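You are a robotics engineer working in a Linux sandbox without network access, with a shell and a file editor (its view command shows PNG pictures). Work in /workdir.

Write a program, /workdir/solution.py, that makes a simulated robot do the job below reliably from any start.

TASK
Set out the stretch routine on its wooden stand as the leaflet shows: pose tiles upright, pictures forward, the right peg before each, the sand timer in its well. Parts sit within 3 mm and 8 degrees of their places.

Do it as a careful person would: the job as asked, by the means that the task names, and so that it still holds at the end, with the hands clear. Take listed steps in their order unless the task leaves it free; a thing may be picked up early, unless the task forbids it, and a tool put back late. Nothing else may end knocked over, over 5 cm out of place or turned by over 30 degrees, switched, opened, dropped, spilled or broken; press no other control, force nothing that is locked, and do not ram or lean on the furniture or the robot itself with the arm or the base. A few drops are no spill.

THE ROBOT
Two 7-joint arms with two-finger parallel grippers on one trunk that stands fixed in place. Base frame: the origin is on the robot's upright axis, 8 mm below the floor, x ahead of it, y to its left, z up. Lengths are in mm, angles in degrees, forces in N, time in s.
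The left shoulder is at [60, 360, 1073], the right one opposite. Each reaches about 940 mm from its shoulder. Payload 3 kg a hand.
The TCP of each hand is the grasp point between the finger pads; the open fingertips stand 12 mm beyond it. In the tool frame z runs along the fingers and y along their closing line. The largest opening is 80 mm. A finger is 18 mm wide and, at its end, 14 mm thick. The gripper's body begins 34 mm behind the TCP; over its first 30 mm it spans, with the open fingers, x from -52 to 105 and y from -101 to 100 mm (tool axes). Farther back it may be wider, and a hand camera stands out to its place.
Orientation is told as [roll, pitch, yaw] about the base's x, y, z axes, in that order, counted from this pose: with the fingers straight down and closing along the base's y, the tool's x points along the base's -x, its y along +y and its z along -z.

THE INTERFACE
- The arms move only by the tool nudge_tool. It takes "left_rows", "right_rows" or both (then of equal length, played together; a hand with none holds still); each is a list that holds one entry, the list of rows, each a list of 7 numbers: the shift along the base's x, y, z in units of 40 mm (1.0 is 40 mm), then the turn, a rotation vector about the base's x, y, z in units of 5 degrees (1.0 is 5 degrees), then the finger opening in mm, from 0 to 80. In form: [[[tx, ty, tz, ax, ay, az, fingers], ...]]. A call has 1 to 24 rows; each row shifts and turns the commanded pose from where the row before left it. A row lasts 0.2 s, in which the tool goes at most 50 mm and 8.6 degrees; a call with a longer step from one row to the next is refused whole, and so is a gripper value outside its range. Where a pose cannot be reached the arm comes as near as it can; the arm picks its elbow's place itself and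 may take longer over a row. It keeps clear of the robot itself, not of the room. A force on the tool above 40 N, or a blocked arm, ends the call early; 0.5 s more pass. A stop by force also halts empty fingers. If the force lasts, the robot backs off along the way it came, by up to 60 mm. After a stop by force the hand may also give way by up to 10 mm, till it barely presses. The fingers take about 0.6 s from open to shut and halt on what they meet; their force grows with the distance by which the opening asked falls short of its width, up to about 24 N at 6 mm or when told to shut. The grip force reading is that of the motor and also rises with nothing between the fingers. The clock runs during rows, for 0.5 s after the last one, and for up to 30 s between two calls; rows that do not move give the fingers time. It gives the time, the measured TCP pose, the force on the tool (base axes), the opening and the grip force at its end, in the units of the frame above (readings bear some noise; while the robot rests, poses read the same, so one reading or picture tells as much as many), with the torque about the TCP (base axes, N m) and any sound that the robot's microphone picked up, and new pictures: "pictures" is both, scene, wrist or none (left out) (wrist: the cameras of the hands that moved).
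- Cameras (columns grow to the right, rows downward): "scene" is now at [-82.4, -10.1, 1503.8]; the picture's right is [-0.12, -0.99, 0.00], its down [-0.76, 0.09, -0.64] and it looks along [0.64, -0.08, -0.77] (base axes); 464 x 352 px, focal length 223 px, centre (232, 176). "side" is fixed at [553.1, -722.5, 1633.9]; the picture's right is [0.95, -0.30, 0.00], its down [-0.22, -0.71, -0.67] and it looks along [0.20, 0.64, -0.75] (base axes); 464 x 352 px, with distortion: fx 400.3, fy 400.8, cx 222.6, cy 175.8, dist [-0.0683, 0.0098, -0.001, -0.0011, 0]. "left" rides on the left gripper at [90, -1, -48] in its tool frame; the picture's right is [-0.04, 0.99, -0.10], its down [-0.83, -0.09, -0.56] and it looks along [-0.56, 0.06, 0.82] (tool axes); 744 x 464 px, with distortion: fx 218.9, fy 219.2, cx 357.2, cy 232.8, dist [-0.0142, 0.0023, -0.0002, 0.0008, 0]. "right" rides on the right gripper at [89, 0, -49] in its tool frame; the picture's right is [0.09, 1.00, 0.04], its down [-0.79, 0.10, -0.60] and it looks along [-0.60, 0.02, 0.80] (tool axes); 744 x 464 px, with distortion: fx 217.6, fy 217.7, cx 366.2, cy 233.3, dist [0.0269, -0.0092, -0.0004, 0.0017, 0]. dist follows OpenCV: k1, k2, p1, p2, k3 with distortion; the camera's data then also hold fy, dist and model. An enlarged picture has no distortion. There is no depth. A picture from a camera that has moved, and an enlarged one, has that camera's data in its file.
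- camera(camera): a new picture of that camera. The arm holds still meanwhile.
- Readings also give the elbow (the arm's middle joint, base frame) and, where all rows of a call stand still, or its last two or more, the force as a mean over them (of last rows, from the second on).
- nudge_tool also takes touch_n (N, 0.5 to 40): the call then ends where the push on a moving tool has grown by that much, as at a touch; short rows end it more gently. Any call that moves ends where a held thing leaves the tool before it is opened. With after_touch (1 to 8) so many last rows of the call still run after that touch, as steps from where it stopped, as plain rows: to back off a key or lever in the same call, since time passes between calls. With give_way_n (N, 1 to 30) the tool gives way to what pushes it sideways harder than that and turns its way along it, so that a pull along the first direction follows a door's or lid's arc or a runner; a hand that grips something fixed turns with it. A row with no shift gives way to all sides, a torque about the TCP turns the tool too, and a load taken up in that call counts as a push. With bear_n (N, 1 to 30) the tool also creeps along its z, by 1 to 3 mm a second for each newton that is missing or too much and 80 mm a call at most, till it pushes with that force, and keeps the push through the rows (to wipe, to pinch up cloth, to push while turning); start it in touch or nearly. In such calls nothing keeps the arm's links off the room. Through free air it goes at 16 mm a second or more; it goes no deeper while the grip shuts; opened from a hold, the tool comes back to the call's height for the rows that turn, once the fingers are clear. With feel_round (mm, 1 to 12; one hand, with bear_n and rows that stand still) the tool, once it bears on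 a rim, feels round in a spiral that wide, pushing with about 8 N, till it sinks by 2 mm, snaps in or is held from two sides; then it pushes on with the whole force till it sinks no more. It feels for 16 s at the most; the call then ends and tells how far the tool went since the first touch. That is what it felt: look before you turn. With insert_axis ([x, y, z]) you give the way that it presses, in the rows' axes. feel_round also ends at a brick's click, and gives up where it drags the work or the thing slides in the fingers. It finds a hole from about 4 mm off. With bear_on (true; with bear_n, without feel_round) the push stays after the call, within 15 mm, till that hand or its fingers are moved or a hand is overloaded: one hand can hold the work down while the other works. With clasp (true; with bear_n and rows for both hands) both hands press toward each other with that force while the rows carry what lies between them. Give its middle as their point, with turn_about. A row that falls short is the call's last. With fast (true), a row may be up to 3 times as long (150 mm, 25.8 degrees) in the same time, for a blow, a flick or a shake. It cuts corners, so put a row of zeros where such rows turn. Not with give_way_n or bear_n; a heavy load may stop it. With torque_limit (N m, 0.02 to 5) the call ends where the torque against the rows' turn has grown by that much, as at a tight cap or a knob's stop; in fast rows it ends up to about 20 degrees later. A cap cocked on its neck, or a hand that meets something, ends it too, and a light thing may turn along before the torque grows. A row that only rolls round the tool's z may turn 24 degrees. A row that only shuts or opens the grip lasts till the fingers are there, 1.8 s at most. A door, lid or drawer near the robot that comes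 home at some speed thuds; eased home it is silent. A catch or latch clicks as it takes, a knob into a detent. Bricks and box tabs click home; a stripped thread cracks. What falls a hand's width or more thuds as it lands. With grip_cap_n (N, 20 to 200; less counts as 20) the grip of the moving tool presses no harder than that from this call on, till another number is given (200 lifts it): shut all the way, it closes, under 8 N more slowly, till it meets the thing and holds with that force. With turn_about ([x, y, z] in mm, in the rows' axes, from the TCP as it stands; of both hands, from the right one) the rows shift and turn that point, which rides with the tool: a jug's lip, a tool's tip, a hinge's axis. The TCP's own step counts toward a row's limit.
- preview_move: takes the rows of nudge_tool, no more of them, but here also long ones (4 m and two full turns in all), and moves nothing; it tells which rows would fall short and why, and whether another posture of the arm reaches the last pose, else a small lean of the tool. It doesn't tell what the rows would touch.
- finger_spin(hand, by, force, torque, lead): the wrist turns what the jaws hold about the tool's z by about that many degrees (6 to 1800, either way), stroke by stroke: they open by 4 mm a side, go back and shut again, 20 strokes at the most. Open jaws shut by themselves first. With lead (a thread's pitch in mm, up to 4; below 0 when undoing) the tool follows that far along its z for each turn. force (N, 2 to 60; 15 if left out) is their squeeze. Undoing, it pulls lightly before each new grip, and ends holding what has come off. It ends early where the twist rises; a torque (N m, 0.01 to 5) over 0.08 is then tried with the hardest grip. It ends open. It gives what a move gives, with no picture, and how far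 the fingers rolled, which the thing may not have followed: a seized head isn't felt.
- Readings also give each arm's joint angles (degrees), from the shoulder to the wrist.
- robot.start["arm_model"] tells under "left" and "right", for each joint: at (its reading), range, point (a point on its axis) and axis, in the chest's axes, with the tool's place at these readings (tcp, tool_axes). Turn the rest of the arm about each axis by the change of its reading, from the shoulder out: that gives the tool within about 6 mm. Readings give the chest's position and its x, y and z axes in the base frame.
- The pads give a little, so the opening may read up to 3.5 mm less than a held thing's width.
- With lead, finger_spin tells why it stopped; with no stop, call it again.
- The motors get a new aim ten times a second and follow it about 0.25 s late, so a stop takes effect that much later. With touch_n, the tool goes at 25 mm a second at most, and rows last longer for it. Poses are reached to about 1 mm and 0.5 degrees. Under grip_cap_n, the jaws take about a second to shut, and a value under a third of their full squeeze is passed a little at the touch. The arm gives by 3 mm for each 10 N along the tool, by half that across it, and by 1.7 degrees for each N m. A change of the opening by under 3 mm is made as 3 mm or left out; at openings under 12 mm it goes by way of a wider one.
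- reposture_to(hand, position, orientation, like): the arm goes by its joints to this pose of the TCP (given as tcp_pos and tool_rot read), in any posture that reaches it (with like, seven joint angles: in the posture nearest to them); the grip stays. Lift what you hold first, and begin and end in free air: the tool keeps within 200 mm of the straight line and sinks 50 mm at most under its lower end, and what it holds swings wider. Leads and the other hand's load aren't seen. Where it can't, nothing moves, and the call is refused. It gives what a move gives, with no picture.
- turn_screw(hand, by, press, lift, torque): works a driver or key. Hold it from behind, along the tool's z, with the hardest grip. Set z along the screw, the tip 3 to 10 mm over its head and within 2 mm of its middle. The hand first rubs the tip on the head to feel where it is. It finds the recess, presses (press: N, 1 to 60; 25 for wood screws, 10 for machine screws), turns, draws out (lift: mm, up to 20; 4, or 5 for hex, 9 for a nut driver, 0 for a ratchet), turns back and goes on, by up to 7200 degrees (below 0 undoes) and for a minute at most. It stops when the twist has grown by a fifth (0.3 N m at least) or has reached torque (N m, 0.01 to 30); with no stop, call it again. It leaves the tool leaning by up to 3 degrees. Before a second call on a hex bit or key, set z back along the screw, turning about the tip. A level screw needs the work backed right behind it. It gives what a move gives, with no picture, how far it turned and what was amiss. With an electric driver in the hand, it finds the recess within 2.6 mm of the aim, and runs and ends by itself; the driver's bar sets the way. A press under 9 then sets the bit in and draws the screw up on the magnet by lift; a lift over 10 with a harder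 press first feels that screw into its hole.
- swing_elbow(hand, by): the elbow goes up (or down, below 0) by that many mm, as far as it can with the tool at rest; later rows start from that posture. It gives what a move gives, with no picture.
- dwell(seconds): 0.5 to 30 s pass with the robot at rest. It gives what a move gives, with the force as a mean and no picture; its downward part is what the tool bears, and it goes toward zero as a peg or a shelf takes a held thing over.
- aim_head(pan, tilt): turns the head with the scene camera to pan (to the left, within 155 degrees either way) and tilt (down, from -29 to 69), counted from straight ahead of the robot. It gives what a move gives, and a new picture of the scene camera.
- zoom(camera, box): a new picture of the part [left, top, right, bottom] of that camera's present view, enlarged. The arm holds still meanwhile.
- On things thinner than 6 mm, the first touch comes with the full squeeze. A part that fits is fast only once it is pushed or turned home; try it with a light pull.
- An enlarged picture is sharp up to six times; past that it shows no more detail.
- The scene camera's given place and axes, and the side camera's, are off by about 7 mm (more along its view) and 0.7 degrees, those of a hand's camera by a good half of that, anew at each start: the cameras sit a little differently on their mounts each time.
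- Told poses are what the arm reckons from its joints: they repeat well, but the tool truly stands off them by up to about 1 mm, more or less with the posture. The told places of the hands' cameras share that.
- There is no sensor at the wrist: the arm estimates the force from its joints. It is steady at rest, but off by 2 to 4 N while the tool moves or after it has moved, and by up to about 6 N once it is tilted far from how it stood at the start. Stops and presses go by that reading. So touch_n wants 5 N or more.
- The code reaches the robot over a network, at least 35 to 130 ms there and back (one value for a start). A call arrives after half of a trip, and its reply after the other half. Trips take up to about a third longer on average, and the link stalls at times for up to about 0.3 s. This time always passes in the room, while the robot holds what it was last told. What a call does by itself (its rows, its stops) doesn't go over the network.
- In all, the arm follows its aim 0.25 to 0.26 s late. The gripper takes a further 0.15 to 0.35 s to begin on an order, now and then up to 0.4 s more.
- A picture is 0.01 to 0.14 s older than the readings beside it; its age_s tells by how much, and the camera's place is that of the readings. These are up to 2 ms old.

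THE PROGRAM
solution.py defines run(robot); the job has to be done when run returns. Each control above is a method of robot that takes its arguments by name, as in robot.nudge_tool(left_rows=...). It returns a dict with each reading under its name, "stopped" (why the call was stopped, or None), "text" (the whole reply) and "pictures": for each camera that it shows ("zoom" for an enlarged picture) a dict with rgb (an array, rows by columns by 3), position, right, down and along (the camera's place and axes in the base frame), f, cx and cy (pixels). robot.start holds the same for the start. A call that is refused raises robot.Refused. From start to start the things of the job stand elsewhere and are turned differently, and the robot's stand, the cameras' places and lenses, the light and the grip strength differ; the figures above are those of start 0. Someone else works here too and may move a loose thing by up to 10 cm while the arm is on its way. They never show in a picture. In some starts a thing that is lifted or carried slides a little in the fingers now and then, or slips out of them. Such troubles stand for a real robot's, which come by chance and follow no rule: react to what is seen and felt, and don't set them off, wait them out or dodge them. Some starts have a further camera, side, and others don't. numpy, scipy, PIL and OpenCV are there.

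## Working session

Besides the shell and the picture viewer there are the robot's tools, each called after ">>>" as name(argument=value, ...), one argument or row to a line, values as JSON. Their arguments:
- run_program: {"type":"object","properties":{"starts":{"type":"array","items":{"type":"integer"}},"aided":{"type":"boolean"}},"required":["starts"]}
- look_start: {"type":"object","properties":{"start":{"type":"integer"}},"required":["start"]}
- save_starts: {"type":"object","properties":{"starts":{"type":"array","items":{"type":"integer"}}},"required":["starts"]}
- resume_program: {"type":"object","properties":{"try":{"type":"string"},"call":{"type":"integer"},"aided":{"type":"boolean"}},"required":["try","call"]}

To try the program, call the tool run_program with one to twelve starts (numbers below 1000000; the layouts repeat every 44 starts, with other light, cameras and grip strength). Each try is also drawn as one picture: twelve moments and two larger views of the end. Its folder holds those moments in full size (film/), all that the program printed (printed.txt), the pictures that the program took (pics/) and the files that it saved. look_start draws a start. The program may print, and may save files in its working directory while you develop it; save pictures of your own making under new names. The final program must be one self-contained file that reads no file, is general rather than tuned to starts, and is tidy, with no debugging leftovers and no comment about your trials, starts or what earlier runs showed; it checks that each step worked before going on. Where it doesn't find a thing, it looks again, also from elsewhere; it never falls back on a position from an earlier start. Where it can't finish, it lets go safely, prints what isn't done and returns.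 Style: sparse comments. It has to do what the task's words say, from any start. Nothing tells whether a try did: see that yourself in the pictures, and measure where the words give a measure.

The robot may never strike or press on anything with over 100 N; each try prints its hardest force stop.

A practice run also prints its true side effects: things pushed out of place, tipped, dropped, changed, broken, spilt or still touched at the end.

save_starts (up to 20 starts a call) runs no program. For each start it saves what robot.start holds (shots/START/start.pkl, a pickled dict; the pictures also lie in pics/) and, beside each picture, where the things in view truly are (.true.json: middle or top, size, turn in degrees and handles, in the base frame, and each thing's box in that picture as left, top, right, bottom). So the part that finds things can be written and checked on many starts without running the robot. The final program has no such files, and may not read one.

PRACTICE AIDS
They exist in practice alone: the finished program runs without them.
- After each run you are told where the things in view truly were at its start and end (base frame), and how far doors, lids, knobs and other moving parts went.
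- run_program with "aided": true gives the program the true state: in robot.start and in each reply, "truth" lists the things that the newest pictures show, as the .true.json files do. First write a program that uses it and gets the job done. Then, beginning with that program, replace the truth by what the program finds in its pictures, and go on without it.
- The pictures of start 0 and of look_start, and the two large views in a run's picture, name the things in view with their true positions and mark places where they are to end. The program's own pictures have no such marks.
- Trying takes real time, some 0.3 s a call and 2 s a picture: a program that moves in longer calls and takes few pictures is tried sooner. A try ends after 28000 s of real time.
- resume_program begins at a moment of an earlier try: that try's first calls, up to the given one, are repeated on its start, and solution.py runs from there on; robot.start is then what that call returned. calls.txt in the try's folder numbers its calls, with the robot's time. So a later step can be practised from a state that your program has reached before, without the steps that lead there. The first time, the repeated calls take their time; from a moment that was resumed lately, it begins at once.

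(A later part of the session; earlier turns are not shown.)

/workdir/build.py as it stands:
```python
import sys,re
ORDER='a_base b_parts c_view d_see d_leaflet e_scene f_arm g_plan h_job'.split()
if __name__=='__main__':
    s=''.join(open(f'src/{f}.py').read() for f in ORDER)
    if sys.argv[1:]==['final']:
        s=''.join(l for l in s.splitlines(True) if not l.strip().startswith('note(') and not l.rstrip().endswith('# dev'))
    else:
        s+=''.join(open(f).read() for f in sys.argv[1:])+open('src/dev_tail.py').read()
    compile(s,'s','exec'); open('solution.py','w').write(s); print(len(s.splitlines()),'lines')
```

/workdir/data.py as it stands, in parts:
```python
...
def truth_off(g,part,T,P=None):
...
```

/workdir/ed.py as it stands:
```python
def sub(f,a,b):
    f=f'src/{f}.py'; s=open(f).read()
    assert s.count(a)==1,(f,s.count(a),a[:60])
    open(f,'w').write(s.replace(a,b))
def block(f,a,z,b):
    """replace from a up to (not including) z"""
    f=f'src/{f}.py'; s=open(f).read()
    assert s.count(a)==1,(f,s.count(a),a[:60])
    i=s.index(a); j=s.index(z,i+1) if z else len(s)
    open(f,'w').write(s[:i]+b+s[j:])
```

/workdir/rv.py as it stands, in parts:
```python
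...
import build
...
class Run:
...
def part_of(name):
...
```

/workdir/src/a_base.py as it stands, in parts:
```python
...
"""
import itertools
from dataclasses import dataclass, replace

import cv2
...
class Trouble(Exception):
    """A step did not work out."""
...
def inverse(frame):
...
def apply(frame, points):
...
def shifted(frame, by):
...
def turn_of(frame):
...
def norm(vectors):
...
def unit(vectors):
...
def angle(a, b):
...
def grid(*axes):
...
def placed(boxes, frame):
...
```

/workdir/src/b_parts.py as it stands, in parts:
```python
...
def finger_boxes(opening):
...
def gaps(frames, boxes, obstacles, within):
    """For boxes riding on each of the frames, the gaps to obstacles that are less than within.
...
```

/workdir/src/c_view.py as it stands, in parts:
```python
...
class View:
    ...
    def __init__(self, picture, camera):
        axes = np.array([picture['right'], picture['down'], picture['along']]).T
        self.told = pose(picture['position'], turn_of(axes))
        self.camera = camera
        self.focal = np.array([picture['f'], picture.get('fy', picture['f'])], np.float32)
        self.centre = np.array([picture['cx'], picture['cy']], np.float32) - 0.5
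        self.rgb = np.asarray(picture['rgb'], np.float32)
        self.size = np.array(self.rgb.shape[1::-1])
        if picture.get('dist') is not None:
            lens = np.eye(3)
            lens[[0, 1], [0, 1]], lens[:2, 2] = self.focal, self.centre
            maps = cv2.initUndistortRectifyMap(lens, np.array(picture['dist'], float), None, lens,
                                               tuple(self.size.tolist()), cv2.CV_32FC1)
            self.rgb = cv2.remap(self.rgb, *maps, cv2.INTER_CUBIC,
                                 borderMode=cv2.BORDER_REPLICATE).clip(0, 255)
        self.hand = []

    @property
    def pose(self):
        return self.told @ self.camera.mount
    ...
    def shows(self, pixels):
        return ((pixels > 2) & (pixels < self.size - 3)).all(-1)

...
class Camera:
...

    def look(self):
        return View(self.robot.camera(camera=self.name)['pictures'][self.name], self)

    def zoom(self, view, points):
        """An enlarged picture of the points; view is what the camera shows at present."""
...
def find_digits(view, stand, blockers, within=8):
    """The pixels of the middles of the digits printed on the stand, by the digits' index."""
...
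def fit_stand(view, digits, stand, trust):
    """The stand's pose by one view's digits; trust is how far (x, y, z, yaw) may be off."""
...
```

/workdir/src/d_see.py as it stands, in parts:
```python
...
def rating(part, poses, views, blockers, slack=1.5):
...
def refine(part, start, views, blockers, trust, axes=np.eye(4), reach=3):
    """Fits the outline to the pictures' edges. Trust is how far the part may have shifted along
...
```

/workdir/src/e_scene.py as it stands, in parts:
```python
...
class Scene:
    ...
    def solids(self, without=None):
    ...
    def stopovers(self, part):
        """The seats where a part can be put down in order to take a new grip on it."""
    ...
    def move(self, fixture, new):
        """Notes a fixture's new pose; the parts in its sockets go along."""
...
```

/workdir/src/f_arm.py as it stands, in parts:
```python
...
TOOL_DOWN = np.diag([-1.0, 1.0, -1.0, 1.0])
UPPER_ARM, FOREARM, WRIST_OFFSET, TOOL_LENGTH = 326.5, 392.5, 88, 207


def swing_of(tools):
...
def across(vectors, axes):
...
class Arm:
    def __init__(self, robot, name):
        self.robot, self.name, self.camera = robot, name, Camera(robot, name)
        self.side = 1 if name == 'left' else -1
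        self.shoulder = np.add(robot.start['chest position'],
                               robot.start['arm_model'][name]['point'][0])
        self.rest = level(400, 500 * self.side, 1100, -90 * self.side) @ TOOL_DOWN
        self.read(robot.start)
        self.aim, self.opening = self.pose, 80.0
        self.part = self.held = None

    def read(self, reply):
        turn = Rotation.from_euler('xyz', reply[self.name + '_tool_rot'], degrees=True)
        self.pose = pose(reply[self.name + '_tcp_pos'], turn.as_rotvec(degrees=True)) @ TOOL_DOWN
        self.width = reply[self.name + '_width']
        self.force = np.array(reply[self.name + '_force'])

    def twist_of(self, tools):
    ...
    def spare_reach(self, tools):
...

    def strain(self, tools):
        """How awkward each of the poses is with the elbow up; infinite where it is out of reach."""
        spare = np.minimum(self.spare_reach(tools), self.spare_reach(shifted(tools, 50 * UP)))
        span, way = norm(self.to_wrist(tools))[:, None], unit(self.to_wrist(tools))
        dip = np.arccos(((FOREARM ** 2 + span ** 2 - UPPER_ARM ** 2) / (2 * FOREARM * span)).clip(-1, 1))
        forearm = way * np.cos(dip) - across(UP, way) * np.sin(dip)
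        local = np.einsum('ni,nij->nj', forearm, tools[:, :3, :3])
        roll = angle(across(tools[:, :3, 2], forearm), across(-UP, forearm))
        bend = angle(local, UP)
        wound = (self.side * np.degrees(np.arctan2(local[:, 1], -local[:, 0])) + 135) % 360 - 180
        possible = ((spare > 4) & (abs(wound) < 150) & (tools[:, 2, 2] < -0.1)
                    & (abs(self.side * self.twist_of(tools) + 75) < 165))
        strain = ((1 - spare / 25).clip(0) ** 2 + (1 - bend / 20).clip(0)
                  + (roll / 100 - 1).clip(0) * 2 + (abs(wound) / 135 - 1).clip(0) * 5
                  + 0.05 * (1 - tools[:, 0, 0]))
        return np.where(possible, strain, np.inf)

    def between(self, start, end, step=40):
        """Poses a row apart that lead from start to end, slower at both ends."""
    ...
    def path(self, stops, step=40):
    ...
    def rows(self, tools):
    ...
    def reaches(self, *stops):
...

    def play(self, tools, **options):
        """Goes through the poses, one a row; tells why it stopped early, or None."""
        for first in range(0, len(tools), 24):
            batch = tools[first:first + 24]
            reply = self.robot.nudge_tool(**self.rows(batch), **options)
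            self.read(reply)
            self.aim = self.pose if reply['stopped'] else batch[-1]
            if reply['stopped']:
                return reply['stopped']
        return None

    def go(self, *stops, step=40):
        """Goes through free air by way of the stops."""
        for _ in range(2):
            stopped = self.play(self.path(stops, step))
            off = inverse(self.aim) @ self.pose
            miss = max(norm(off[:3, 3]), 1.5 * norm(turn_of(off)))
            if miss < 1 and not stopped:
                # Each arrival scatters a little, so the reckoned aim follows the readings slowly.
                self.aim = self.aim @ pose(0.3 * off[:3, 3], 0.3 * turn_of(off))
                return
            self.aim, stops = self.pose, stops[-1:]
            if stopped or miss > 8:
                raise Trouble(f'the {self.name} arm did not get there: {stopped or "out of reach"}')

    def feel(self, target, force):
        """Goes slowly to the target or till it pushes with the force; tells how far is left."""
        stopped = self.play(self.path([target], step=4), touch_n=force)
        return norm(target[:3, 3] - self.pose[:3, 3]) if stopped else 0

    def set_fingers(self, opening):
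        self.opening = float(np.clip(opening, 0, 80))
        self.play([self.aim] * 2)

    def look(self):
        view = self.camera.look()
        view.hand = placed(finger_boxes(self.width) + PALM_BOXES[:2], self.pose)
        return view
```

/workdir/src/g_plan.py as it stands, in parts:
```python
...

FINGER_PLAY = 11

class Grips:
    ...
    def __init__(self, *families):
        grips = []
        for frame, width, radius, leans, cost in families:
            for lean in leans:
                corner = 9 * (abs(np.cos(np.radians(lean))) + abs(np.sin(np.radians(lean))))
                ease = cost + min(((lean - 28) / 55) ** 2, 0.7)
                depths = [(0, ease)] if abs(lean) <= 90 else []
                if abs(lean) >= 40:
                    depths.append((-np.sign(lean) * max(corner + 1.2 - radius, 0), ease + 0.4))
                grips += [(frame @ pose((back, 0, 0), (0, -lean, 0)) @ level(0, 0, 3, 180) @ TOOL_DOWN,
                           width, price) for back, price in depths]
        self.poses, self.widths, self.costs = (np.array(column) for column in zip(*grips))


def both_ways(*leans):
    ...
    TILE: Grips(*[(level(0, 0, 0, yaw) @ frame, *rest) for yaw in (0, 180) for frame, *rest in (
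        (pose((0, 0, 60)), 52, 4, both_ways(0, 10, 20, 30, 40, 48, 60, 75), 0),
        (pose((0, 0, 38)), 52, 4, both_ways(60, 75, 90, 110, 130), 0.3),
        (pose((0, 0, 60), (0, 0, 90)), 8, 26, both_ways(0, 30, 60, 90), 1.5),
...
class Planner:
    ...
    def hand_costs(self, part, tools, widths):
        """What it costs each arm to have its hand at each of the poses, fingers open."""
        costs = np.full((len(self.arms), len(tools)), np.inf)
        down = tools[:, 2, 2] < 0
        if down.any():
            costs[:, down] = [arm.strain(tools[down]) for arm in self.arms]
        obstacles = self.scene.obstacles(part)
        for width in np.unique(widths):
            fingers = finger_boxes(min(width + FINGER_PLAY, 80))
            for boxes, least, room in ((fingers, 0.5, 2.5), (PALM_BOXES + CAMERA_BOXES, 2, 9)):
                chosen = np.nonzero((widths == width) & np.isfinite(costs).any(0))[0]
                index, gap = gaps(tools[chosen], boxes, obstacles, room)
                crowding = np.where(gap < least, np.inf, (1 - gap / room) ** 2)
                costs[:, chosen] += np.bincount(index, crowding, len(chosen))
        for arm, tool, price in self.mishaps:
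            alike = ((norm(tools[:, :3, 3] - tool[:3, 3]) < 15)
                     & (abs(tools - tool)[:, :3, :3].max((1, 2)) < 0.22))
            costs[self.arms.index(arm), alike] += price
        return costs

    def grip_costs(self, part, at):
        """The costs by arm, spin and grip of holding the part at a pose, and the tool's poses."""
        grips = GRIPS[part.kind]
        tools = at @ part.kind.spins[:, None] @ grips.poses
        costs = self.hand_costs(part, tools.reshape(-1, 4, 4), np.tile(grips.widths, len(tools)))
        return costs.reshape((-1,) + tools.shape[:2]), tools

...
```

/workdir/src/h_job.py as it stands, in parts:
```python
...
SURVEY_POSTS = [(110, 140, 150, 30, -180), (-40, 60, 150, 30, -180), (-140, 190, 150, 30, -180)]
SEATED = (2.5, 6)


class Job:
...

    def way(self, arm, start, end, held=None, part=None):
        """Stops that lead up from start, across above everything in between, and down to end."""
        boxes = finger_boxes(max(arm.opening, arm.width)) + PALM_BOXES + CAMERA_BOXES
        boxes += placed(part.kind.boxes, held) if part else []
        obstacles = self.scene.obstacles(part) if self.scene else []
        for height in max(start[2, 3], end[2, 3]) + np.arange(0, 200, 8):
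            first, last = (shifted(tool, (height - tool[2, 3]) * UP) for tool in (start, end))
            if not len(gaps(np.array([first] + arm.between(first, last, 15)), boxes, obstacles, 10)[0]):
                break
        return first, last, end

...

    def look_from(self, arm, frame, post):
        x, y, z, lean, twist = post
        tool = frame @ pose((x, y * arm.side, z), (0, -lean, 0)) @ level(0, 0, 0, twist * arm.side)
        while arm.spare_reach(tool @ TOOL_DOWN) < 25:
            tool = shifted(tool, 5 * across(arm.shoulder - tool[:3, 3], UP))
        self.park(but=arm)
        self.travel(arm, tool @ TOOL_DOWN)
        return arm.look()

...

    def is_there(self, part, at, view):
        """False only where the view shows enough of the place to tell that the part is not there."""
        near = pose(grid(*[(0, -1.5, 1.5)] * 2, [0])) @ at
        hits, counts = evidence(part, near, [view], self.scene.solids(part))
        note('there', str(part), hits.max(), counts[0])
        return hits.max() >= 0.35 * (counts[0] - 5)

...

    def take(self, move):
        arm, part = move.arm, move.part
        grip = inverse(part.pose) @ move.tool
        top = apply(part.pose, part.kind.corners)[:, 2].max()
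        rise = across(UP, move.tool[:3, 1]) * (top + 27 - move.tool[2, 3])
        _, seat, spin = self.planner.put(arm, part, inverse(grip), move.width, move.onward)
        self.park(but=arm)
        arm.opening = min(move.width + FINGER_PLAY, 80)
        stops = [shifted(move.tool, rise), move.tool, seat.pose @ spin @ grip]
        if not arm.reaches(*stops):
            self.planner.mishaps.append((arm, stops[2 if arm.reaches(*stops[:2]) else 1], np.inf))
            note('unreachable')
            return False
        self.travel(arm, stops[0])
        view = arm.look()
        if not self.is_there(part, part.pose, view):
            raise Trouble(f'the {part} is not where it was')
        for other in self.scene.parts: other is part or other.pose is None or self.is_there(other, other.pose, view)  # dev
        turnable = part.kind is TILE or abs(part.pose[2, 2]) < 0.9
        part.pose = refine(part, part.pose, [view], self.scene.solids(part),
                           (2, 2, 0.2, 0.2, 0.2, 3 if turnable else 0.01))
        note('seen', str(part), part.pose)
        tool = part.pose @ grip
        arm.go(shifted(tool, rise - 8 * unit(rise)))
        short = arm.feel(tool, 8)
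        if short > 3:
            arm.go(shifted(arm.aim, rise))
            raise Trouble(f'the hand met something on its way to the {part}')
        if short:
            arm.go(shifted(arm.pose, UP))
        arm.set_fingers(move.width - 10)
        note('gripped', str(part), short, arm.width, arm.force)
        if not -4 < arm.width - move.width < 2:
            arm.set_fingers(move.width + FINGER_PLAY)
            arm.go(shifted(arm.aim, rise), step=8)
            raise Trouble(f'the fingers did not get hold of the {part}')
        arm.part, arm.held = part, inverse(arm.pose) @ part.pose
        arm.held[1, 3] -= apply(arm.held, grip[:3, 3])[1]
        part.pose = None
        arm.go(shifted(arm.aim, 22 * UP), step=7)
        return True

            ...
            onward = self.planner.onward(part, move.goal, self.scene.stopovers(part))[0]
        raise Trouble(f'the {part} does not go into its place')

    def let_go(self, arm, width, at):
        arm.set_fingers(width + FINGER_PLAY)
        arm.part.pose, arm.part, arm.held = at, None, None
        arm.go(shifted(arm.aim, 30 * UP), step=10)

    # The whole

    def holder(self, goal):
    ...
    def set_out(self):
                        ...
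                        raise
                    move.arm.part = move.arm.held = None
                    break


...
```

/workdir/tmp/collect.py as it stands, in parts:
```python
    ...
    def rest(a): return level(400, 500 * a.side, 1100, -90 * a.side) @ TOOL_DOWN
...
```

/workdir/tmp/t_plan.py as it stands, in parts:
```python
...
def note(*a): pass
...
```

View /workdir/tmp/a.png

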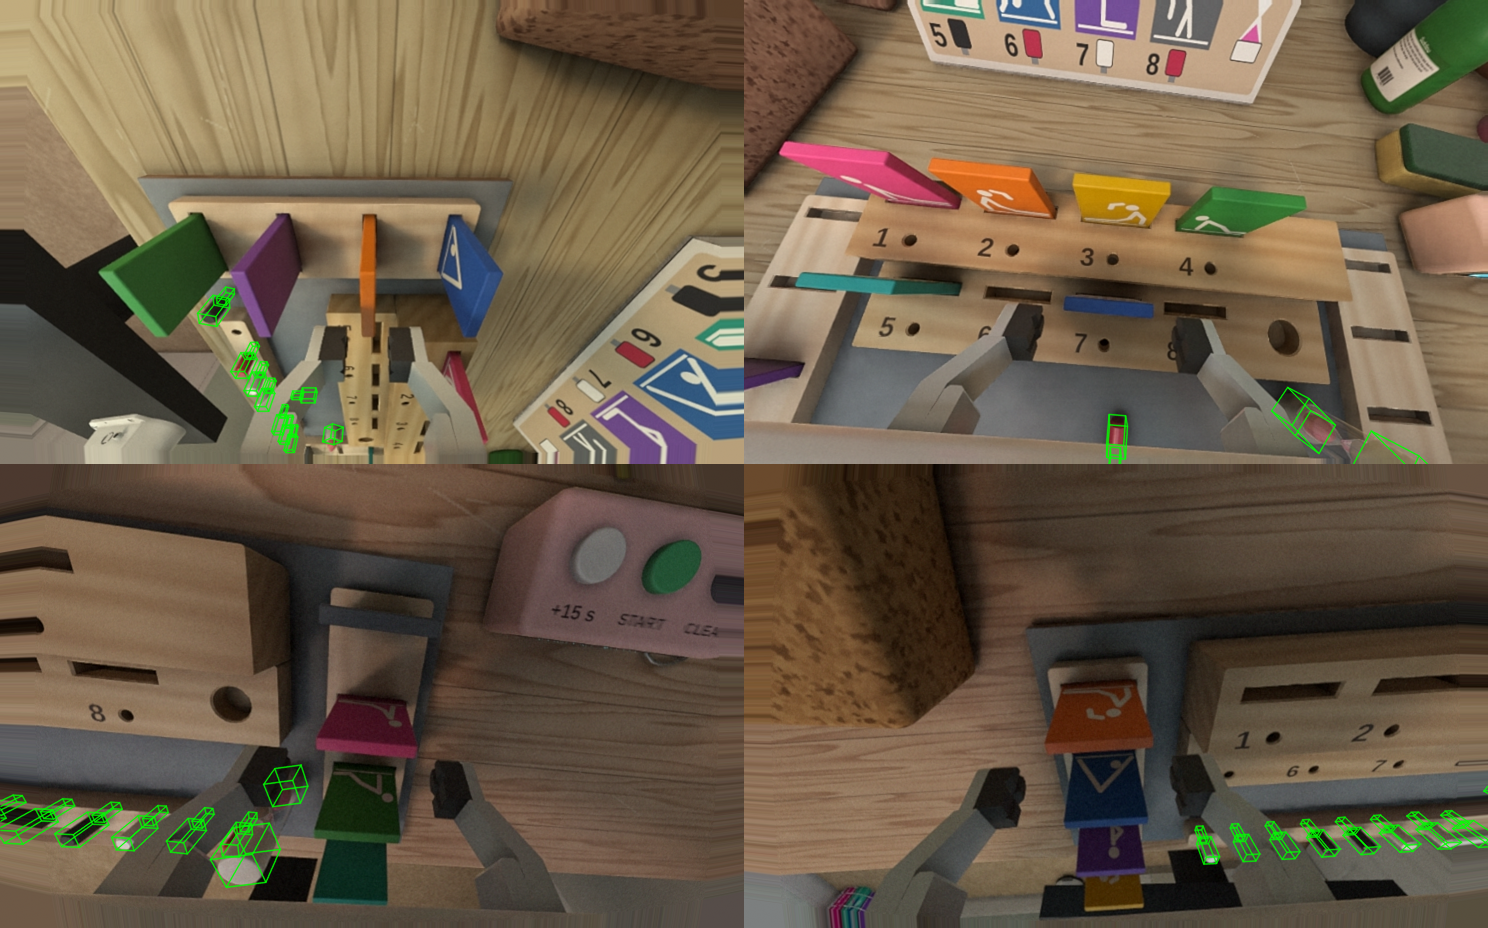

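```bash
cd /workdir && python - <<'E'
from ed import *
sub('c_view','''        if picture.get('dist') is not None:
''','''        self.border = np.array([2, 2])
        if picture.get('dist') is not None:
''')
sub('c_view','''.clip(0, 255)
        self.hand = []''','''.clip(0, 255)
            source = np.stack(maps, -1)
            blank = np.argwhere(((source < 0) | (source > self.size - 1)).any(-1))[:, ::-1] / self.size
            self.border = 2 + self.size * np.minimum(blank, 1 - blank).min(1).max(initial=0)
        self.hand = []''')
sub('c_view','((pixels > 2) & (pixels < self.size - 3))','((pixels > self.border) & (pixels < self.size - 1 - self.border))')

# arm
sub('f_arm','''        self.part = self.held = None
''','''        self.part = self.held = self.apparent = None
''')
sub('f_arm','''        self.force = np.array(reply[self.name + '_force'])
''','''        self.joints = np.array(reply[self.name + '_joint angles'])
        self.force = np.array(reply[self.name + '_force'])  # dev
''')
sub('f_arm','''326.5, 392.5, 88, 207
''','''326.5, 392.5, 88, 207
REST_JOINTS = [10, -38, -26, 146, -18, 70, -96]
''')
sub('f_arm','''    def strain(self, tools):''','''    def within_reach(self, tool, spare):
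        while self.spare_reach(tool) < spare:
            tool = shifted(tool, across(self.shoulder - tool[:3, 3], UP))
        return tool

    def strain(self, tools):''')
block('f_arm','    def play(self','    def look(self):','''    def play(self, tools, **options):
        """Goes through the poses, one a row; tells why it stopped early, or None."""
        for first in range(0, len(tools), 24):
            batch = tools[first:first + 24]
            reply = self.robot.nudge_tool(**self.rows(batch), **options)
            self.read(reply)
            self.aim = batch[-1]
            if reply['stopped'] or self.miss() > 8:
                self.aim = self.pose
                return reply['stopped'] or 'out of reach'
        return None

    def miss(self):
        off = inverse(self.aim) @ self.pose
        return max(norm(off[:3, 3]), 1.5 * norm(turn_of(off)))

    def go(self, *stops, step=40):
        """Goes through free air by way of the stops."""
        for _ in range(2):
            if stopped := self.play(self.path(stops, step)):
                raise Trouble(f'the {self.name} arm did not get there: {stopped}')
            if self.miss() < 1:
                # Each arrival scatters a little, so the reckoned aim follows the readings slowly.
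                off = inverse(self.aim) @ self.pose
                self.aim = self.aim @ pose(0.3 * off[:3, 3], 0.3 * turn_of(off))
                return
            self.aim, stops = self.pose, stops[-1:]

    def feel(self, target, force):
        """Goes slowly to the target or till it pushes with the force; tells how far is left."""
        way = unit(target[:3, 3] - self.aim[:3, 3])
        self.play(self.path([target], step=4), touch_n=force)
        return (target[:3, 3] - self.pose[:3, 3]) @ way

    def set_fingers(self, opening):
        """Opens or shuts the fingers, and stops pressing down."""
        self.opening = float(np.clip(opening, 0, 80))
        self.play([shifted(self.aim, max(self.pose[2, 3] - self.aim[2, 3], 0) * UP)] * 2)

    def unwind(self):
        """At rest, brings the joints back to their usual posture."""
        if abs(self.joints - REST_JOINTS).max() > 50:
            with suppress(self.robot.Refused):
                self.read(self.robot.reposture_to(hand=self.name, position=self.rest[:3, 3].tolist(),
                                                  orientation=[0, 0, -90 * self.side], like=REST_JOINTS))
                self.aim = self.pose

''')
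sub('a_base','import itertools\n','import itertools\nfrom contextlib import suppress\n')

# planner
sub('g_plan','FINGER_PLAY = 11','FINGER_PLAY = 6')
sub('g_plan','ease + 0.4))','ease + 1.2))')
sub('g_plan','''        (pose((0, 0, 60)), 52, 4, both_ways(0, 10, 20, 30, 40, 48, 60, 75), 0),
''','''        (pose((0, 0, 58)), 52, 4, both_ways(0, 10, 20, 30, 40, 48, 60, 75), 0),
        (pose((0, 0, 65)), 52, 4, both_ways(0, 10, 20, 30, 39, 48, 60), 0.2),
''')
sub('g_plan','((fingers, 0.5, 2.5), (PALM','((fingers, 0.2, 2.5), (PALM')
sub('g_plan','''                crowding = np.where(gap < least, np.inf, (1 - gap / room) ** 2)
                costs[:, chosen] += np.bincount(index, crowding, len(chosen))
''','''                crowding = np.zeros(len(chosen))
                np.maximum.at(crowding, index, np.where(gap < least, np.inf, (1 - gap / room) ** 2))
                costs[:, chosen] += crowding
''')
sub('g_plan','''    def grip_costs(self''','''    def opening(self, part, tool, width):
        """As wide an opening as there is room for round a part that is to be taken."""
        for play in range(16, FINGER_PLAY - 1, -2):
            if not len(gaps(tool[None], finger_boxes(width + play), self.scene.obstacles(part), 1.5)[0]):
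                break
        return min(width + play, 80)

    def grip_costs(self''')

# job
block('h_job','    def way(self','    def look_from(','''    def way(self, arm, end):
        """Stops that lead up, across above everything in between, and down to the end."""
        boxes = finger_boxes(max(arm.opening, arm.width)) + PALM_BOXES + CAMERA_BOXES
        boxes += placed(arm.part.kind.boxes, arm.held) if arm.part else []
        obstacles = self.scene.obstacles() if self.scene else []
        for height in min(arm.aim[2, 3], end[2, 3]) + np.arange(0, 240, 8):
            first, last = (arm.within_reach(shifted(tool, max(height - tool[2, 3], 0) * UP), 3)
                           for tool in (arm.aim, end))
            tools = shifted(np.array([first] + arm.between(first, last, 15)), -10 * UP)
            if not len(gaps(tools, boxes, obstacles, 8)[0]):
                break
        return first, last, end

    def travel(self, arm, target):
        arm.go(*self.way(arm, target))

    def park(self, but=None):
        for arm in self.arms:
            if arm is not but and abs(arm.aim - arm.rest).max() > 3:
                self.travel(arm, arm.rest)
                arm.unwind()

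''')
block('h_job','        while arm.spare_reach(tool @ TOOL_DOWN) < 25:','        return arm.look()','''        self.park(but=arm)
        self.travel(arm, arm.within_reach(tool @ TOOL_DOWN, 25))
''')
block('h_job','    def take(self','    # The whole','''    def take(self, move):
        arm, part = move.arm, move.part
        grip = inverse(part.pose) @ move.tool
        top = apply(part.pose, part.kind.corners)[:, 2].max()
        rise = across(UP, move.tool[:3, 1]) * (top + 27 - move.tool[2, 3])
        _, seat, spin = self.planner.put(arm, part, inverse(grip), move.width, move.onward)
        self.park(but=arm)
        arm.opening = opening = self.planner.opening(part, move.tool, move.width)
        stops = [shifted(move.tool, rise), move.tool, seat.pose @ spin @ grip]
        if not arm.reaches(*stops):
            self.planner.mishaps.append((arm, stops[2 if arm.reaches(*stops[:2]) else 1], np.inf))
            note('unreachable')
            return False
        self.travel(arm, stops[0])
        view = arm.look()
        if not self.is_there(part, view):
            raise Trouble(f'the {part} is not where it was')
        for other in self.scene.parts: other is part or other.pose is None or self.is_there(other, view)  # dev
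        turnable = part.kind is TILE or abs(part.pose[2, 2]) < 0.9
        part.pose = refine(part, part.pose, [view], self.scene.solids(part),
                           (2, 2, 0.2, 0.2, 0.2, 3 if turnable else 0.01))
        note('seen', str(part), part.pose)
        tool = part.pose @ grip
        arm.go(shifted(tool, rise - 8 * unit(rise)))
        short = arm.feel(tool, 8)
        if short > 3:
            arm.go(shifted(arm.aim, rise))
            raise Trouble(f'the hand met something on its way to the {part}')
        arm.set_fingers(move.width - 10)
        note('gripped', str(part), short, arm.width, arm.force)
        if not -4 < arm.width - move.width < 2:
            arm.set_fingers(opening)
            arm.go(shifted(arm.aim, rise), step=8)
            raise Trouble(f'the fingers did not get hold of the {part}')
        arm.part, arm.held, part.pose = part, inverse(arm.pose) @ part.pose, None
        arm.held[1, 3] -= apply(arm.held, grip[:3, 3])[1]
        arm.apparent = self.fit_hold(arm, arm.held, self.close_up(arm, arm.look()))
        note('reference', str(part), arm.pose @ arm.held, arm.pose @ arm.apparent)
        arm.go(shifted(arm.aim, 22 * UP), step=7)
        return True

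    @staticmethod
    def close_up(arm, view):
        if arm.part.kind is not PEG:
            return view
        return arm.camera.zoom(view, apply(arm.pose @ arm.held, grid((-20, 20), (-20, 20), (-14, 40))))

    def fit_hold(self, arm, guess, view, turning=0.1):
        return inverse(arm.pose) @ refine(arm.part, arm.pose @ guess, [view], self.scene.solids(),
                                          (1.5, 1, 1.5, 0.1, turning, 0.1), axes=arm.pose, reach=2)

    def check_hold(self, arm, view):
        """Notes how the part has slid between the fingers since it was last seen there."""
        view = self.close_up(arm, view)
        slides = grid(np.arange(-15, 16), [0], np.arange(-15, 16))
        down = unit(-arm.pose[2, :3] * (1, 0, 1))
        doubt = 0.06 * (norm(slides) > 1.5) + 0.02 * norm(slides - np.outer((slides @ down).clip(0), down))
        scores = rating(arm.part, arm.pose @ pose(slides) @ arm.apparent, [view], self.scene.solids(), 1)
        seen = self.fit_hold(arm, pose(slides[np.argmax(scores - doubt)]) @ arm.apparent, view)
        change = seen @ inverse(arm.apparent)
        if norm(change[[0, 2], 3]) > 1.5:
            arm.held, arm.apparent = shifted(arm.held, change[:3, 3] * (1, 0, 1)), seen
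        note('hold', str(arm.part), arm.pose @ arm.held, change[:3, 3], scores[len(scores) // 2], scores.max())

    def check_seat(self, seat, view, load):
        """Measures where the seat's fixture stands, by the same picture as the part in the hand."""
        scene, fixture = self.scene, seat.fixture
        blockers = scene.solids(fixture) + load
        if fixture is scene.stand:
            digits = find_digits(view, fixture.pose, blockers)
            note('digits', list(digits))
            if len(digits) >= 2:
                scene.move(fixture, fit_stand(view, digits, fixture.pose, (2, 2, 0.7, 0.5)))
        elif seat.depth:
            scene.move(fixture, refine(fixture, fixture.pose, [view], blockers, ON_A_TOP))
        note('seat', str(fixture), fixture.pose)

    def line_up(self, arm, seat, spin):
        """Brings the part to just above its seat; gives the tool's pose that seats it."""
        tool = seat.pose @ spin @ inverse(arm.held)
        arm.go(*self.way(arm, shifted(tool, (seat.depth + 20) * UP))[:2])
        for _ in range(4):
            view = arm.look()
            self.check_hold(arm, view)
            self.check_seat(seat, view, placed(arm.part.kind.boxes, arm.pose @ arm.held))
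            tool = seat.pose @ spin @ inverse(arm.held)
            above = shifted(tool, (seat.depth + 6) * UP)
            near = norm(above[:3, 3] - arm.pose[:3, 3]) < 3
            arm.go(above, step=15)
            if near:
                break
        return tool

    def lower(self, arm, seat, tool):
        """Lowers the part into its seat; where it meets the rim, it tries again a little aside."""
        sideways = across(tool[:3, 1], UP)
        for onward, aside in ASIDE if seat.depth else ASIDE[:1]:
            target = shifted(tool, onward * np.cross(sideways, UP) + aside * sideways - 2 * UP)
            if onward or aside:
                lifted = shifted(arm.pose, 3 * UP)
                arm.go(lifted, shifted(target, (lifted[2, 3] - target[2, 3]) * UP))
            short = arm.feel(target, 12 if seat.depth else 7) - 2
            note('lower', onward, aside, short, arm.force)
            if 2 < short < seat.depth - 1:
                short = arm.feel(target, 15) - 2
                note('lower', onward, aside, short, arm.force)
            if short < max(seat.depth - 6, 3):
                return True
        return False

    def put(self, move):
        arm, part, onward = move.arm, move.part, move.onward
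        for _ in range(4):
            cost, seat, spin = self.planner.put(arm, part, arm.held, move.width, onward)
            if np.isfinite(cost):
                tool = self.line_up(arm, seat, spin)
                seated = self.lower(arm, seat, tool)
                note('put', str(part), seated, arm.force)
                if seated:
                    return self.let_go(arm, move.width, seat.pose @ spin)
                arm.go(shifted(arm.aim, 12 * UP), step=7)
                self.planner.mishaps.append((arm, tool, 1.5))
            onward = self.planner.onward(part, move.goal, self.scene.stopovers(part))[0]
        raise Trouble(f'the {part} does not go into its place')

    def let_go(self, arm, width, at):
        part = arm.part
        arm.set_fingers(width + FINGER_PLAY)
        part.pose, arm.part = at, None
        arm.go(shifted(arm.aim, 30 * UP), step=10)
        if not self.is_there(part, arm.look()):
            raise Trouble(f'the {part} did not stay where it was put')

''')
sub('h_job','def is_there(self, part, at, view):','def is_there(self, part, view):')
sub('h_job','[0])) @ at\n','[0])) @ part.pose\n')
sub('h_job','''SEATED = (2.5, 6)
''','''SEATED = (2.5, 6)
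ASIDE = [(0, 0), (1.6, 0), (-1.6, 0), (0, 1.6), (0, -1.6), (3.2, 0), (-3.2, 0)]
''')
sub('h_job','move.arm.part = move.arm.held = None','move.arm.part = None')
E
python build.py && python tmp/t_plan.py tiles+pegs+tim 4 9 2 3 8
```

```text
1405 lines
4 1 t1:3.6 t2:4.7 t3:1.7 t4:3.4 t5:1.0 t6:1.7 t7:1.7 t8:1.6 p1:1.0 p2:1.0 p3:1.0 p4:1.0 p5:1.1 p6:1.0 p7:1.0 p8:1.0 s0:1.0
9 2 t1:1.1 t2:1.6 t3:1.6 t4:1.6 t5:1.0 t6:2.0 t7:1.6 t8:1.6 p1:1.0 p2:1.0 p3:1.0 p4:1.0 p5:1.0 p6:1.0 p8:1.1 s0:1.0 p7L:8.1
2 1 t1:1.1 t2:2.8 t3:2.9 t4:1.6 t5:1.1 t6:1.6 t7:1.6 t8:1.7 p1:1.0 p2:1.0 p3:1.0 p4:1.0 p5:1.0 p6:1.0 p7:1.0 p8:1.4 s0:1.0
3 1 t1:2.4 t2:1.9 t3:1.6 t4:2.8 t5:1.2 t6:1.6 t7:1.7 t8:1.7 p1:1.0 p2:1.0 p3:1.0 p4:1.0 p5:1.0 p6:1.0 p7:1.0 p8:1.2 s0:1.0
8 2 t1:3.6 t3:3.0 t4:2.4 t5:2.8 t7:2.3 t6:2.5 t8:1.6 p1:1.3 p2:2.7 p3:1.3 p4:1.0 p5:1.0 p6:1.0 p7:1.0 p8:1.6 s0:1.0 STUCK [('tile', 2)]
```

>>> run_program(
  starts=[4,9,2],
  aided=true,
)

```text
start 4: the program ran to its end; ended at 968 s after 604 calls; force stops 0; side effects: none; picture: runs/012_start4/film.png
truly, at the start (base frame, mm): cobra pose tile middle [811.0, -140.0, 843.0], turned 96.0 degrees; left twist pose tile middle [823.0, 367.0, 843.0], turned 96.0 degrees; right twist pose tile middle [638.0, 349.0, 843.0], turned 96.0 degrees; half plank pose tile middle [750.0, -147.0, 843.0], turned 96.0 degrees; child pose tile middle [688.0, -153.0, 843.0], turned -84.0 degrees; down dog pose tile middle [761.0, 361.0, 843.0], turned 96.0 degrees; tall kneeling pose tile middle [700.0, 355.0, 843.0], turned 96.0 degrees; side bend pose tile middle [873.0, -134.0, 843.0], turned -84.0 degrees; breath peg middle [640.0, 201.0, 825.0], turned 153.0 degrees; breath peg middle [636.0, 243.0, 825.0], turned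 -153.0 degrees; breath peg middle [661.0, -8.0, 825.0], turned 84.0 degrees; breath peg middle [649.0, 118.0, 825.0], turned 60.0 degrees; breath peg middle [653.0, 76.0, 825.0], turned 31.0 degrees; breath peg middle [665.0, -49.0, 825.0], turned -40.0 degrees; breath peg middle [657.0, 34.0, 825.0], turned -162.0 degrees; breath peg middle [645.0, 159.0, 825.0], turned -53.0 degrees
truly, at the end (base frame, mm): cobra pose tile middle [842.0, 262.0, 876.0], turned -85.0 degrees; left twist pose tile middle [850.0, 189.0, 876.0], turned -84.0 degrees; right twist pose tile middle [857.0, 114.0, 876.0], turned -85.0 degrees; half plank pose tile middle [865.0, 41.0, 876.0], turned -85.0 degrees; child pose tile middle [778.0, 255.0, 848.0], turned -84.0 degrees; down dog pose tile middle [786.0, 182.0, 848.0], turned -84.0 degrees; tall kneeling pose tile middle [794.0, 108.0, 848.0], turned -84.0 degrees; side bend pose tile middle [801.0, 35.0, 848.0], turned -85.0 degrees; breath peg middle [754.0, 178.0, 831.0], turned 139.0 degrees; breath peg middle [826.0, 111.0, 859.0], turned -163.0 degrees; breath peg middle [762.0, 105.0, 831.0], turned 128.0 degrees; breath peg middle [747.0, 252.0, 831.0], turned 60.0 degrees; breath peg middle [833.0, 38.0, 859.0], turned 31.0 degrees; breath peg middle [810.0, 258.0, 859.0], turned -38.0 degrees; breath peg middle [818.0, 185.0, 859.0], turned -162.0 degrees; breath peg middle [769.0, 32.0, 831.0], turned -26.0 degrees
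the white peg did not stay where it was put
the white sand timer did not stay where it was put
the hand met something on its way to the white sand timer
the fingers did not get hold of the white sand timer
real 914 in calls 839 cpu 79

start 9: the program ran to its end; ended at 747 s after 495 calls; force stops 0; side effects: none; picture: runs/012_start9/film.png
truly, at the start (base frame, mm): cobra pose tile middle [598.0, -235.0, 853.0], turned -94.0 degrees; left twist pose tile middle [698.0, 263.0, 853.0], turned -94.0 degrees; right twist pose tile middle [722.0, -244.0, 853.0], turned -94.0 degrees; half plank pose tile middle [574.0, 272.0, 853.0], turned -94.0 degrees; child pose tile middle [660.0, -240.0, 853.0], turned -94.0 degrees; down dog pose tile middle [760.0, 258.0, 853.0], turned -94.0 degrees; tall kneeling pose tile middle [636.0, 268.0, 853.0], turned -94.0 degrees; side bend pose tile middle [537.0, -230.0, 853.0], turned -94.0 degrees; breath peg middle [551.0, 126.0, 835.0], turned -94.0 degrees; breath peg middle [545.0, 43.0, 835.0], turned -94.0 degrees; breath peg middle [536.0, -83.0, 835.0], turned -94.0 degrees; breath peg middle [556.0, 210.0, 831.0], turned 163.0 degrees; breath peg middle [539.0, -41.0, 835.0], turned -94.0 degrees; breath peg middle [532.0, -125.0, 835.0], turned -94.0 degrees; breath peg middle [548.0, 85.0, 835.0], turned -94.0 degrees; breath peg middle [579.0, 0.0, 821.0], turned 84.0 degrees
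truly, at the end (base frame, mm): cobra pose tile middle [760.0, 151.0, 886.0], turned -94.0 degrees; left twist pose tile middle [755.0, 77.0, 886.0], turned -95.0 degrees; right twist pose tile middle [750.0, 3.0, 886.0], turned -95.0 degrees; half plank pose tile middle [744.0, -70.0, 886.0], turned -95.0 degrees; child pose tile middle [697.0, 156.0, 858.0], turned -94.0 degrees; down dog pose tile middle [691.0, 82.0, 858.0], turned -95.0 degrees; tall kneeling pose tile middle [686.0, 8.0, 858.0], turned -95.0 degrees; side bend pose tile middle [680.0, -66.0, 858.0], turned -95.0 degrees; breath peg middle [729.0, 154.0, 869.0], turned -94.0 degrees; breath peg middle [723.0, 80.0, 869.0], turned -94.0 degrees; breath peg middle [717.0, 5.0, 869.0], turned -93.0 degrees; breath peg middle [665.0, 158.0, 841.0], turned -173.0 degrees; breath peg middle [713.0, -68.0, 869.0], turned -96.0 degrees; breath peg middle [659.0, 84.0, 841.0], turned -79.0 degrees; breath peg middle [654.0, 11.0, 841.0], turned -92.0 degrees; breath peg middle [648.0, -63.0, 841.0], turned 146.0 degrees
the white peg did not stay where it was put
the white peg did not stay where it was put
the white peg did not stay where it was put
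real 701 in calls 652 cpu 51

start 2: the program ran to its end; ended at 476 s after 298 calls; force stops 0; side effects: rt peg6 is still touched; picture: runs/012_start2/film.png
truly, at the start (base frame, mm): cobra pose tile middle [812.0, 250.0, 845.0], turned -86.0 degrees; left twist pose tile middle [725.0, -262.0, 845.0], turned -86.0 degrees; right twist pose tile middle [787.0, -257.0, 845.0], turned 94.0 degrees; half plank pose tile middle [849.0, -253.0, 845.0], turned -86.0 degrees; child pose tile middle [688.0, 241.0, 845.0], turned -86.0 degrees; down dog pose tile middle [626.0, 236.0, 845.0], turned -86.0 degrees; tall kneeling pose tile middle [750.0, 245.0, 845.0], turned -86.0 degrees; side bend pose tile middle [663.0, -266.0, 845.0], turned 94.0 degrees; breath peg middle [625.0, 89.0, 827.0], turned 167.0 degrees; breath peg middle [637.0, -79.0, 827.0], turned -138.0 degrees; breath peg middle [640.0, -121.0, 827.0], turned -86.0 degrees; breath peg middle [605.0, 176.0, 823.0], turned 134.0 degrees; breath peg middle [644.0, -163.0, 827.0], turned 5.0 degrees; breath peg middle [631.0, 5.0, 827.0], turned -66.0 degrees; breath peg middle [634.0, -37.0, 827.0], turned -152.0 degrees; breath peg middle [628.0, 47.0, 827.0], turned 116.0 degrees
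truly, at the end (base frame, mm): cobra pose tile middle [829.0, 145.0, 878.0], turned -86.0 degrees; left twist pose tile middle [834.0, 70.0, 878.0], turned -86.0 degrees; right twist pose tile middle [839.0, -3.0, 878.0], turned -86.0 degrees; half plank pose tile middle [845.0, -77.0, 878.0], turned -86.0 degrees; child pose tile middle [765.0, 139.0, 850.0], turned -86.0 degrees; down dog pose tile middle [771.0, 65.0, 850.0], turned -86.0 degrees; tall kneeling pose tile middle [776.0, -8.0, 850.0], turned -86.0 degrees; side bend pose tile middle [781.0, -82.0, 850.0], turned -85.0 degrees; breath peg middle [625.0, 89.0, 827.0], turned 167.0 degrees; breath peg middle [640.0, -121.0, 827.0], turned -86.0 degrees; breath peg middle [605.0, 176.0, 823.0], turned 134.0 degrees; breath peg middle [644.0, -163.0, 827.0], turned 5.0 degrees; breath peg middle [814.0, 69.0, 887.0], turned -154.0 degrees; breath peg middle [796.0, 141.0, 861.0], turned 116.0 degrees; sand timer middle [710.0, -150.0, 846.0], turned -108.0 degrees; wooden stand middle [792.0, -4.0, 832.0], turned -86.0 degrees
the white peg does not go into its place
the white peg does not go into its place
not done: the white peg is not in its place
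not done: the white peg is not in its place
not done: the black peg is not in its place
not done: the black peg is not in its place
not done: the red peg is not in its place
not done: the white peg is not in its place
not done: the red peg is not in its place
not done: the white sand timer is not in its place
real 459 in calls 434 cpu 26
```

```bash
cd /workdir && cat > summ.py <<'E'
import sys
from rv import *
def summ(run):
    R=Run(run); print('==',run); line=''
    for n in R.N:
        t=n[1]
        if t=='move':
            print(line); lean=angle(n[6][:3,2],-UP)
            line=f'{n[0]} {n[2]} c{n[3]:.1f} {n[4][0]} w{n[5]} l{lean:.0f} ->{n[7].split()[1]}'
        if t=='gripped': line+=f' g({n[3]:.0f},{n[4]:.1f})'
        if t=='hold':
            v=[p for p in R.pics if p['call']<=n[0] and not p['zoom']][-1]; T=v['reply'].get('truth')
            if norm(n[4][[0,2]])>1.5: line+=f' SLIDE@{n[0]}{n[4].round(1)}'
            if T:
                off,tt=truth_off(globals(),part_of(n[2]),T,n[3])
                if off is not None and 1.6<norm(off)<28: line+=f' ERR@{n[0]}{off.round(1)}'
        if t=='lower': line+=f' {n[4]:.0f}'
        if t=='put': line+=' ok' if n[3] else ' FAIL'
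        if t=='unreachable': line+=' UNREACH'
        if t=='trouble': line+=f' !{n[0]} {n[2]}'
        if t=='survey': line+=f' [survey {n[0]} missing {[a for a,P in n[2] if P is None]}]'
    print(line)
for r in sys.argv[1:]: summ(r)
E
python summ.py 012_start4 012_start9 012_start2 | sed 's/  */ /g'
```

```text
== 012_start4
 [survey 52 missing []]
52 pink tile c3.6 r w52 l20 ->stand g(-0,51.5) -1 ok
70 pink tile c2.3 l w52 l10 ->stand g(-0,52.3) 1 ok
91 pink tile c1.0 l w52 l30 ->stand g(1,52.3) 13 -0 ok
111 orange tile c4.7 l w8 l0 ->stand g(-0,8.2) SLIDE@123[-1.6 0.1 0.2] 0 ok
130 orange tile c1.7 l w52 l10 ->stand g(0,51.5) -1 ok
150 yellow tile c1.7 l w52 l20 ->stand g(-0,51.5) -0 ok
170 green tile c3.4 r w52 l20 ->stand g(-0,51.9) -0 ok
189 green tile c1.6 l w52 l30 ->stand g(-0,51.5) -0 ok
208 teal tile c1.0 l w52 l30 ->stand g(-0,51.9) 0 ok
225 blue tile c1.7 l w52 l20 ->stand g(0,51.5) -1 ok
244 purple tile c1.7 l w52 l20 ->stand g(-0,51.5) ERR@257[-0.4 0.2 -1.5] -1 ok
265 grey tile c1.6 r w52 l20 ->stand g(-0,51.5) -0 ok
284 red peg c1.0 l w14 l30 ->stand g(-0,12.9) -0 ok
306 white peg c1.0 l w14 l30 ->stand g(-0,12.9) -0 ok
327 white peg c1.0 l w14 l20 ->stand g(0,12.9) -0 ok
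347 black peg c1.0 l w14 l30 ->stand g(-0,12.9) -0 ok
367 black peg c1.1 l w14 l38 ->stand g(0,12.9) 0 ok
388 red peg c1.0 l w14 l30 ->stand g(-0,12.9) -0 ok
408 white peg c1.0 r w14 l34 ->stand g(-0,12.9) -0 ok !430 the white peg did not stay where it was put [survey 450 missing []]
450 red peg c1.0 r w14 l30 ->stand g(-0,12.9) 11 -1 ok
472 white sand timer c1.0 l w25 l30 ->stand g(0,25.7) -2 ok !492 the white sand timer did not stay where it was put [survey 509 missing []]
509 white sand timer c1.3 r w25 l60 ->stand !517 the hand met something on its way to the white sand timer [survey 537 missing []]
537 white sand timer c1.4 l w25 l36 ->stand g(0,31.6) !545 the fingers did not get hold of the white sand timer [survey 564 missing ['white sand timer']] [survey 583 missing ['white sand timer']] [survey 604 missing []]
== 012_start9
 [survey 52 missing []]
52 pink tile c1.1 l w52 l10 ->stand g(0,51.9) 0 ok
71 orange tile c1.6 l w52 l20 ->stand g(0,51.5) 0 ok
88 yellow tile c1.6 r w52 l20 ->stand g(0,51.5) 0 ok
108 green tile c1.6 r w52 l20 ->stand g(-0,51.5) -0 ok
125 teal tile c1.0 r w52 l20 ->stand g(0,51.9) -0 ok
142 blue tile c1.9 l w52 l30 ->stand g(-0,51.7) 14 0 ok
165 purple tile c1.6 l w52 l20 ->stand g(1,51.5) -0 ok
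183 grey tile c1.6 l w52 l20 ->stand g(-0,51.7) -0 ok
200 red peg c1.0 r w14 l30 ->stand g(-1,13.2) SLIDE@217[-1.3 0. 1.1] ERR@217[-0.2 -0.9 -1.8] -1 ok
222 white peg c1.0 r w14 l30 ->stand g(1,13.2) 0 ok !242 the white peg did not stay where it was put [survey 262 missing []]
262 white peg c1.0 l w14 l30 ->stand g(-0,13.2) 0 ok !282 the white peg did not stay where it was put [survey 301 missing []]
301 black peg c1.0 l w14 l30 ->stand g(0,13.2) -0 ok
324 black peg c1.0 r w14 l30 ->stand g(-0,13.2) 0 ok
347 red peg c1.0 r w14 l30 ->stand g(0,13.0) SLIDE@362[-1.6 -0.2 0.9] 10 10 -2 ok
370 white peg c1.0 r w14 l30 ->stand g(0,13.0) 0 ok !390 the white peg did not stay where it was put [survey 411 missing []]
411 white sand timer c1.0 l w25 l30 ->stand g(-0,25.6) -2 ok
429 red peg c8.6 l w14 l3 ->rack g(0,12.7) 0 ok
451 red peg c3.3 l w14 l25 ->stand g(1,12.7) -1 ok [survey 495 missing []]
== 012_start2
 [survey 50 missing []]
50 pink tile c1.1 l w52 l10 ->stand g(0,51.9) ERR@63[-1.1 0.2 -1.2] -0 ok
68 orange tile c2.8 r w52 l10 ->stand g(-0,51.9) ERR@80[-0.6 -1. -1.3] ERR@82[-0.3 -0.3 -1.6] -0 ok
87 orange tile c1.6 l w52 l20 ->stand g(0,51.3) -0 ok
106 yellow tile c2.9 r w52 l10 ->stand g(0,51.9) SLIDE@120[-1.1 0.1 4.1] ERR@120[ 0.1 -0. -4.9] ERR@122[ 0.4 -0.8 -5.3] -2 ok
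127 yellow tile c1.6 l w52 l30 ->stand g(0,51.7) -0 ok
147 green tile c1.6 r w52 l20 ->stand g(0,51.5) -0 ok
167 teal tile c1.1 l w52 l10 ->stand g(0,51.9) 0 ok
187 blue tile c1.6 l w52 l20 ->stand g(1,51.3) ERR@197[-1.1 0.7 -1.4] ERR@199[-1.3 -0.2 -1.1] -0 ok
204 purple tile c1.6 l w52 l20 ->stand g(0,51.3) SLIDE@214[-1.4 -0.1 0.8] ERR@214[-1.8 0.1 -2.4] ERR@216[-2.2 -0.3 -2.3] -1 ok
221 grey tile c1.7 r w52 l20 ->stand g(-0,51.9) -0 ok
242 red peg c1.0 l w14 l30 ->stand g(-0,12.8) -0 ok
266 white peg c1.0 l w14 l30 ->stand g(0,13.0) SLIDE@278[ -5.5 0.3 -10. ] ERR@278[-10. -0.1 5.4] ERR@281[-9.3 -0.2 4.8] 20 20 20 19 19 19 19 FAIL !298 the white peg does not go into its place
```

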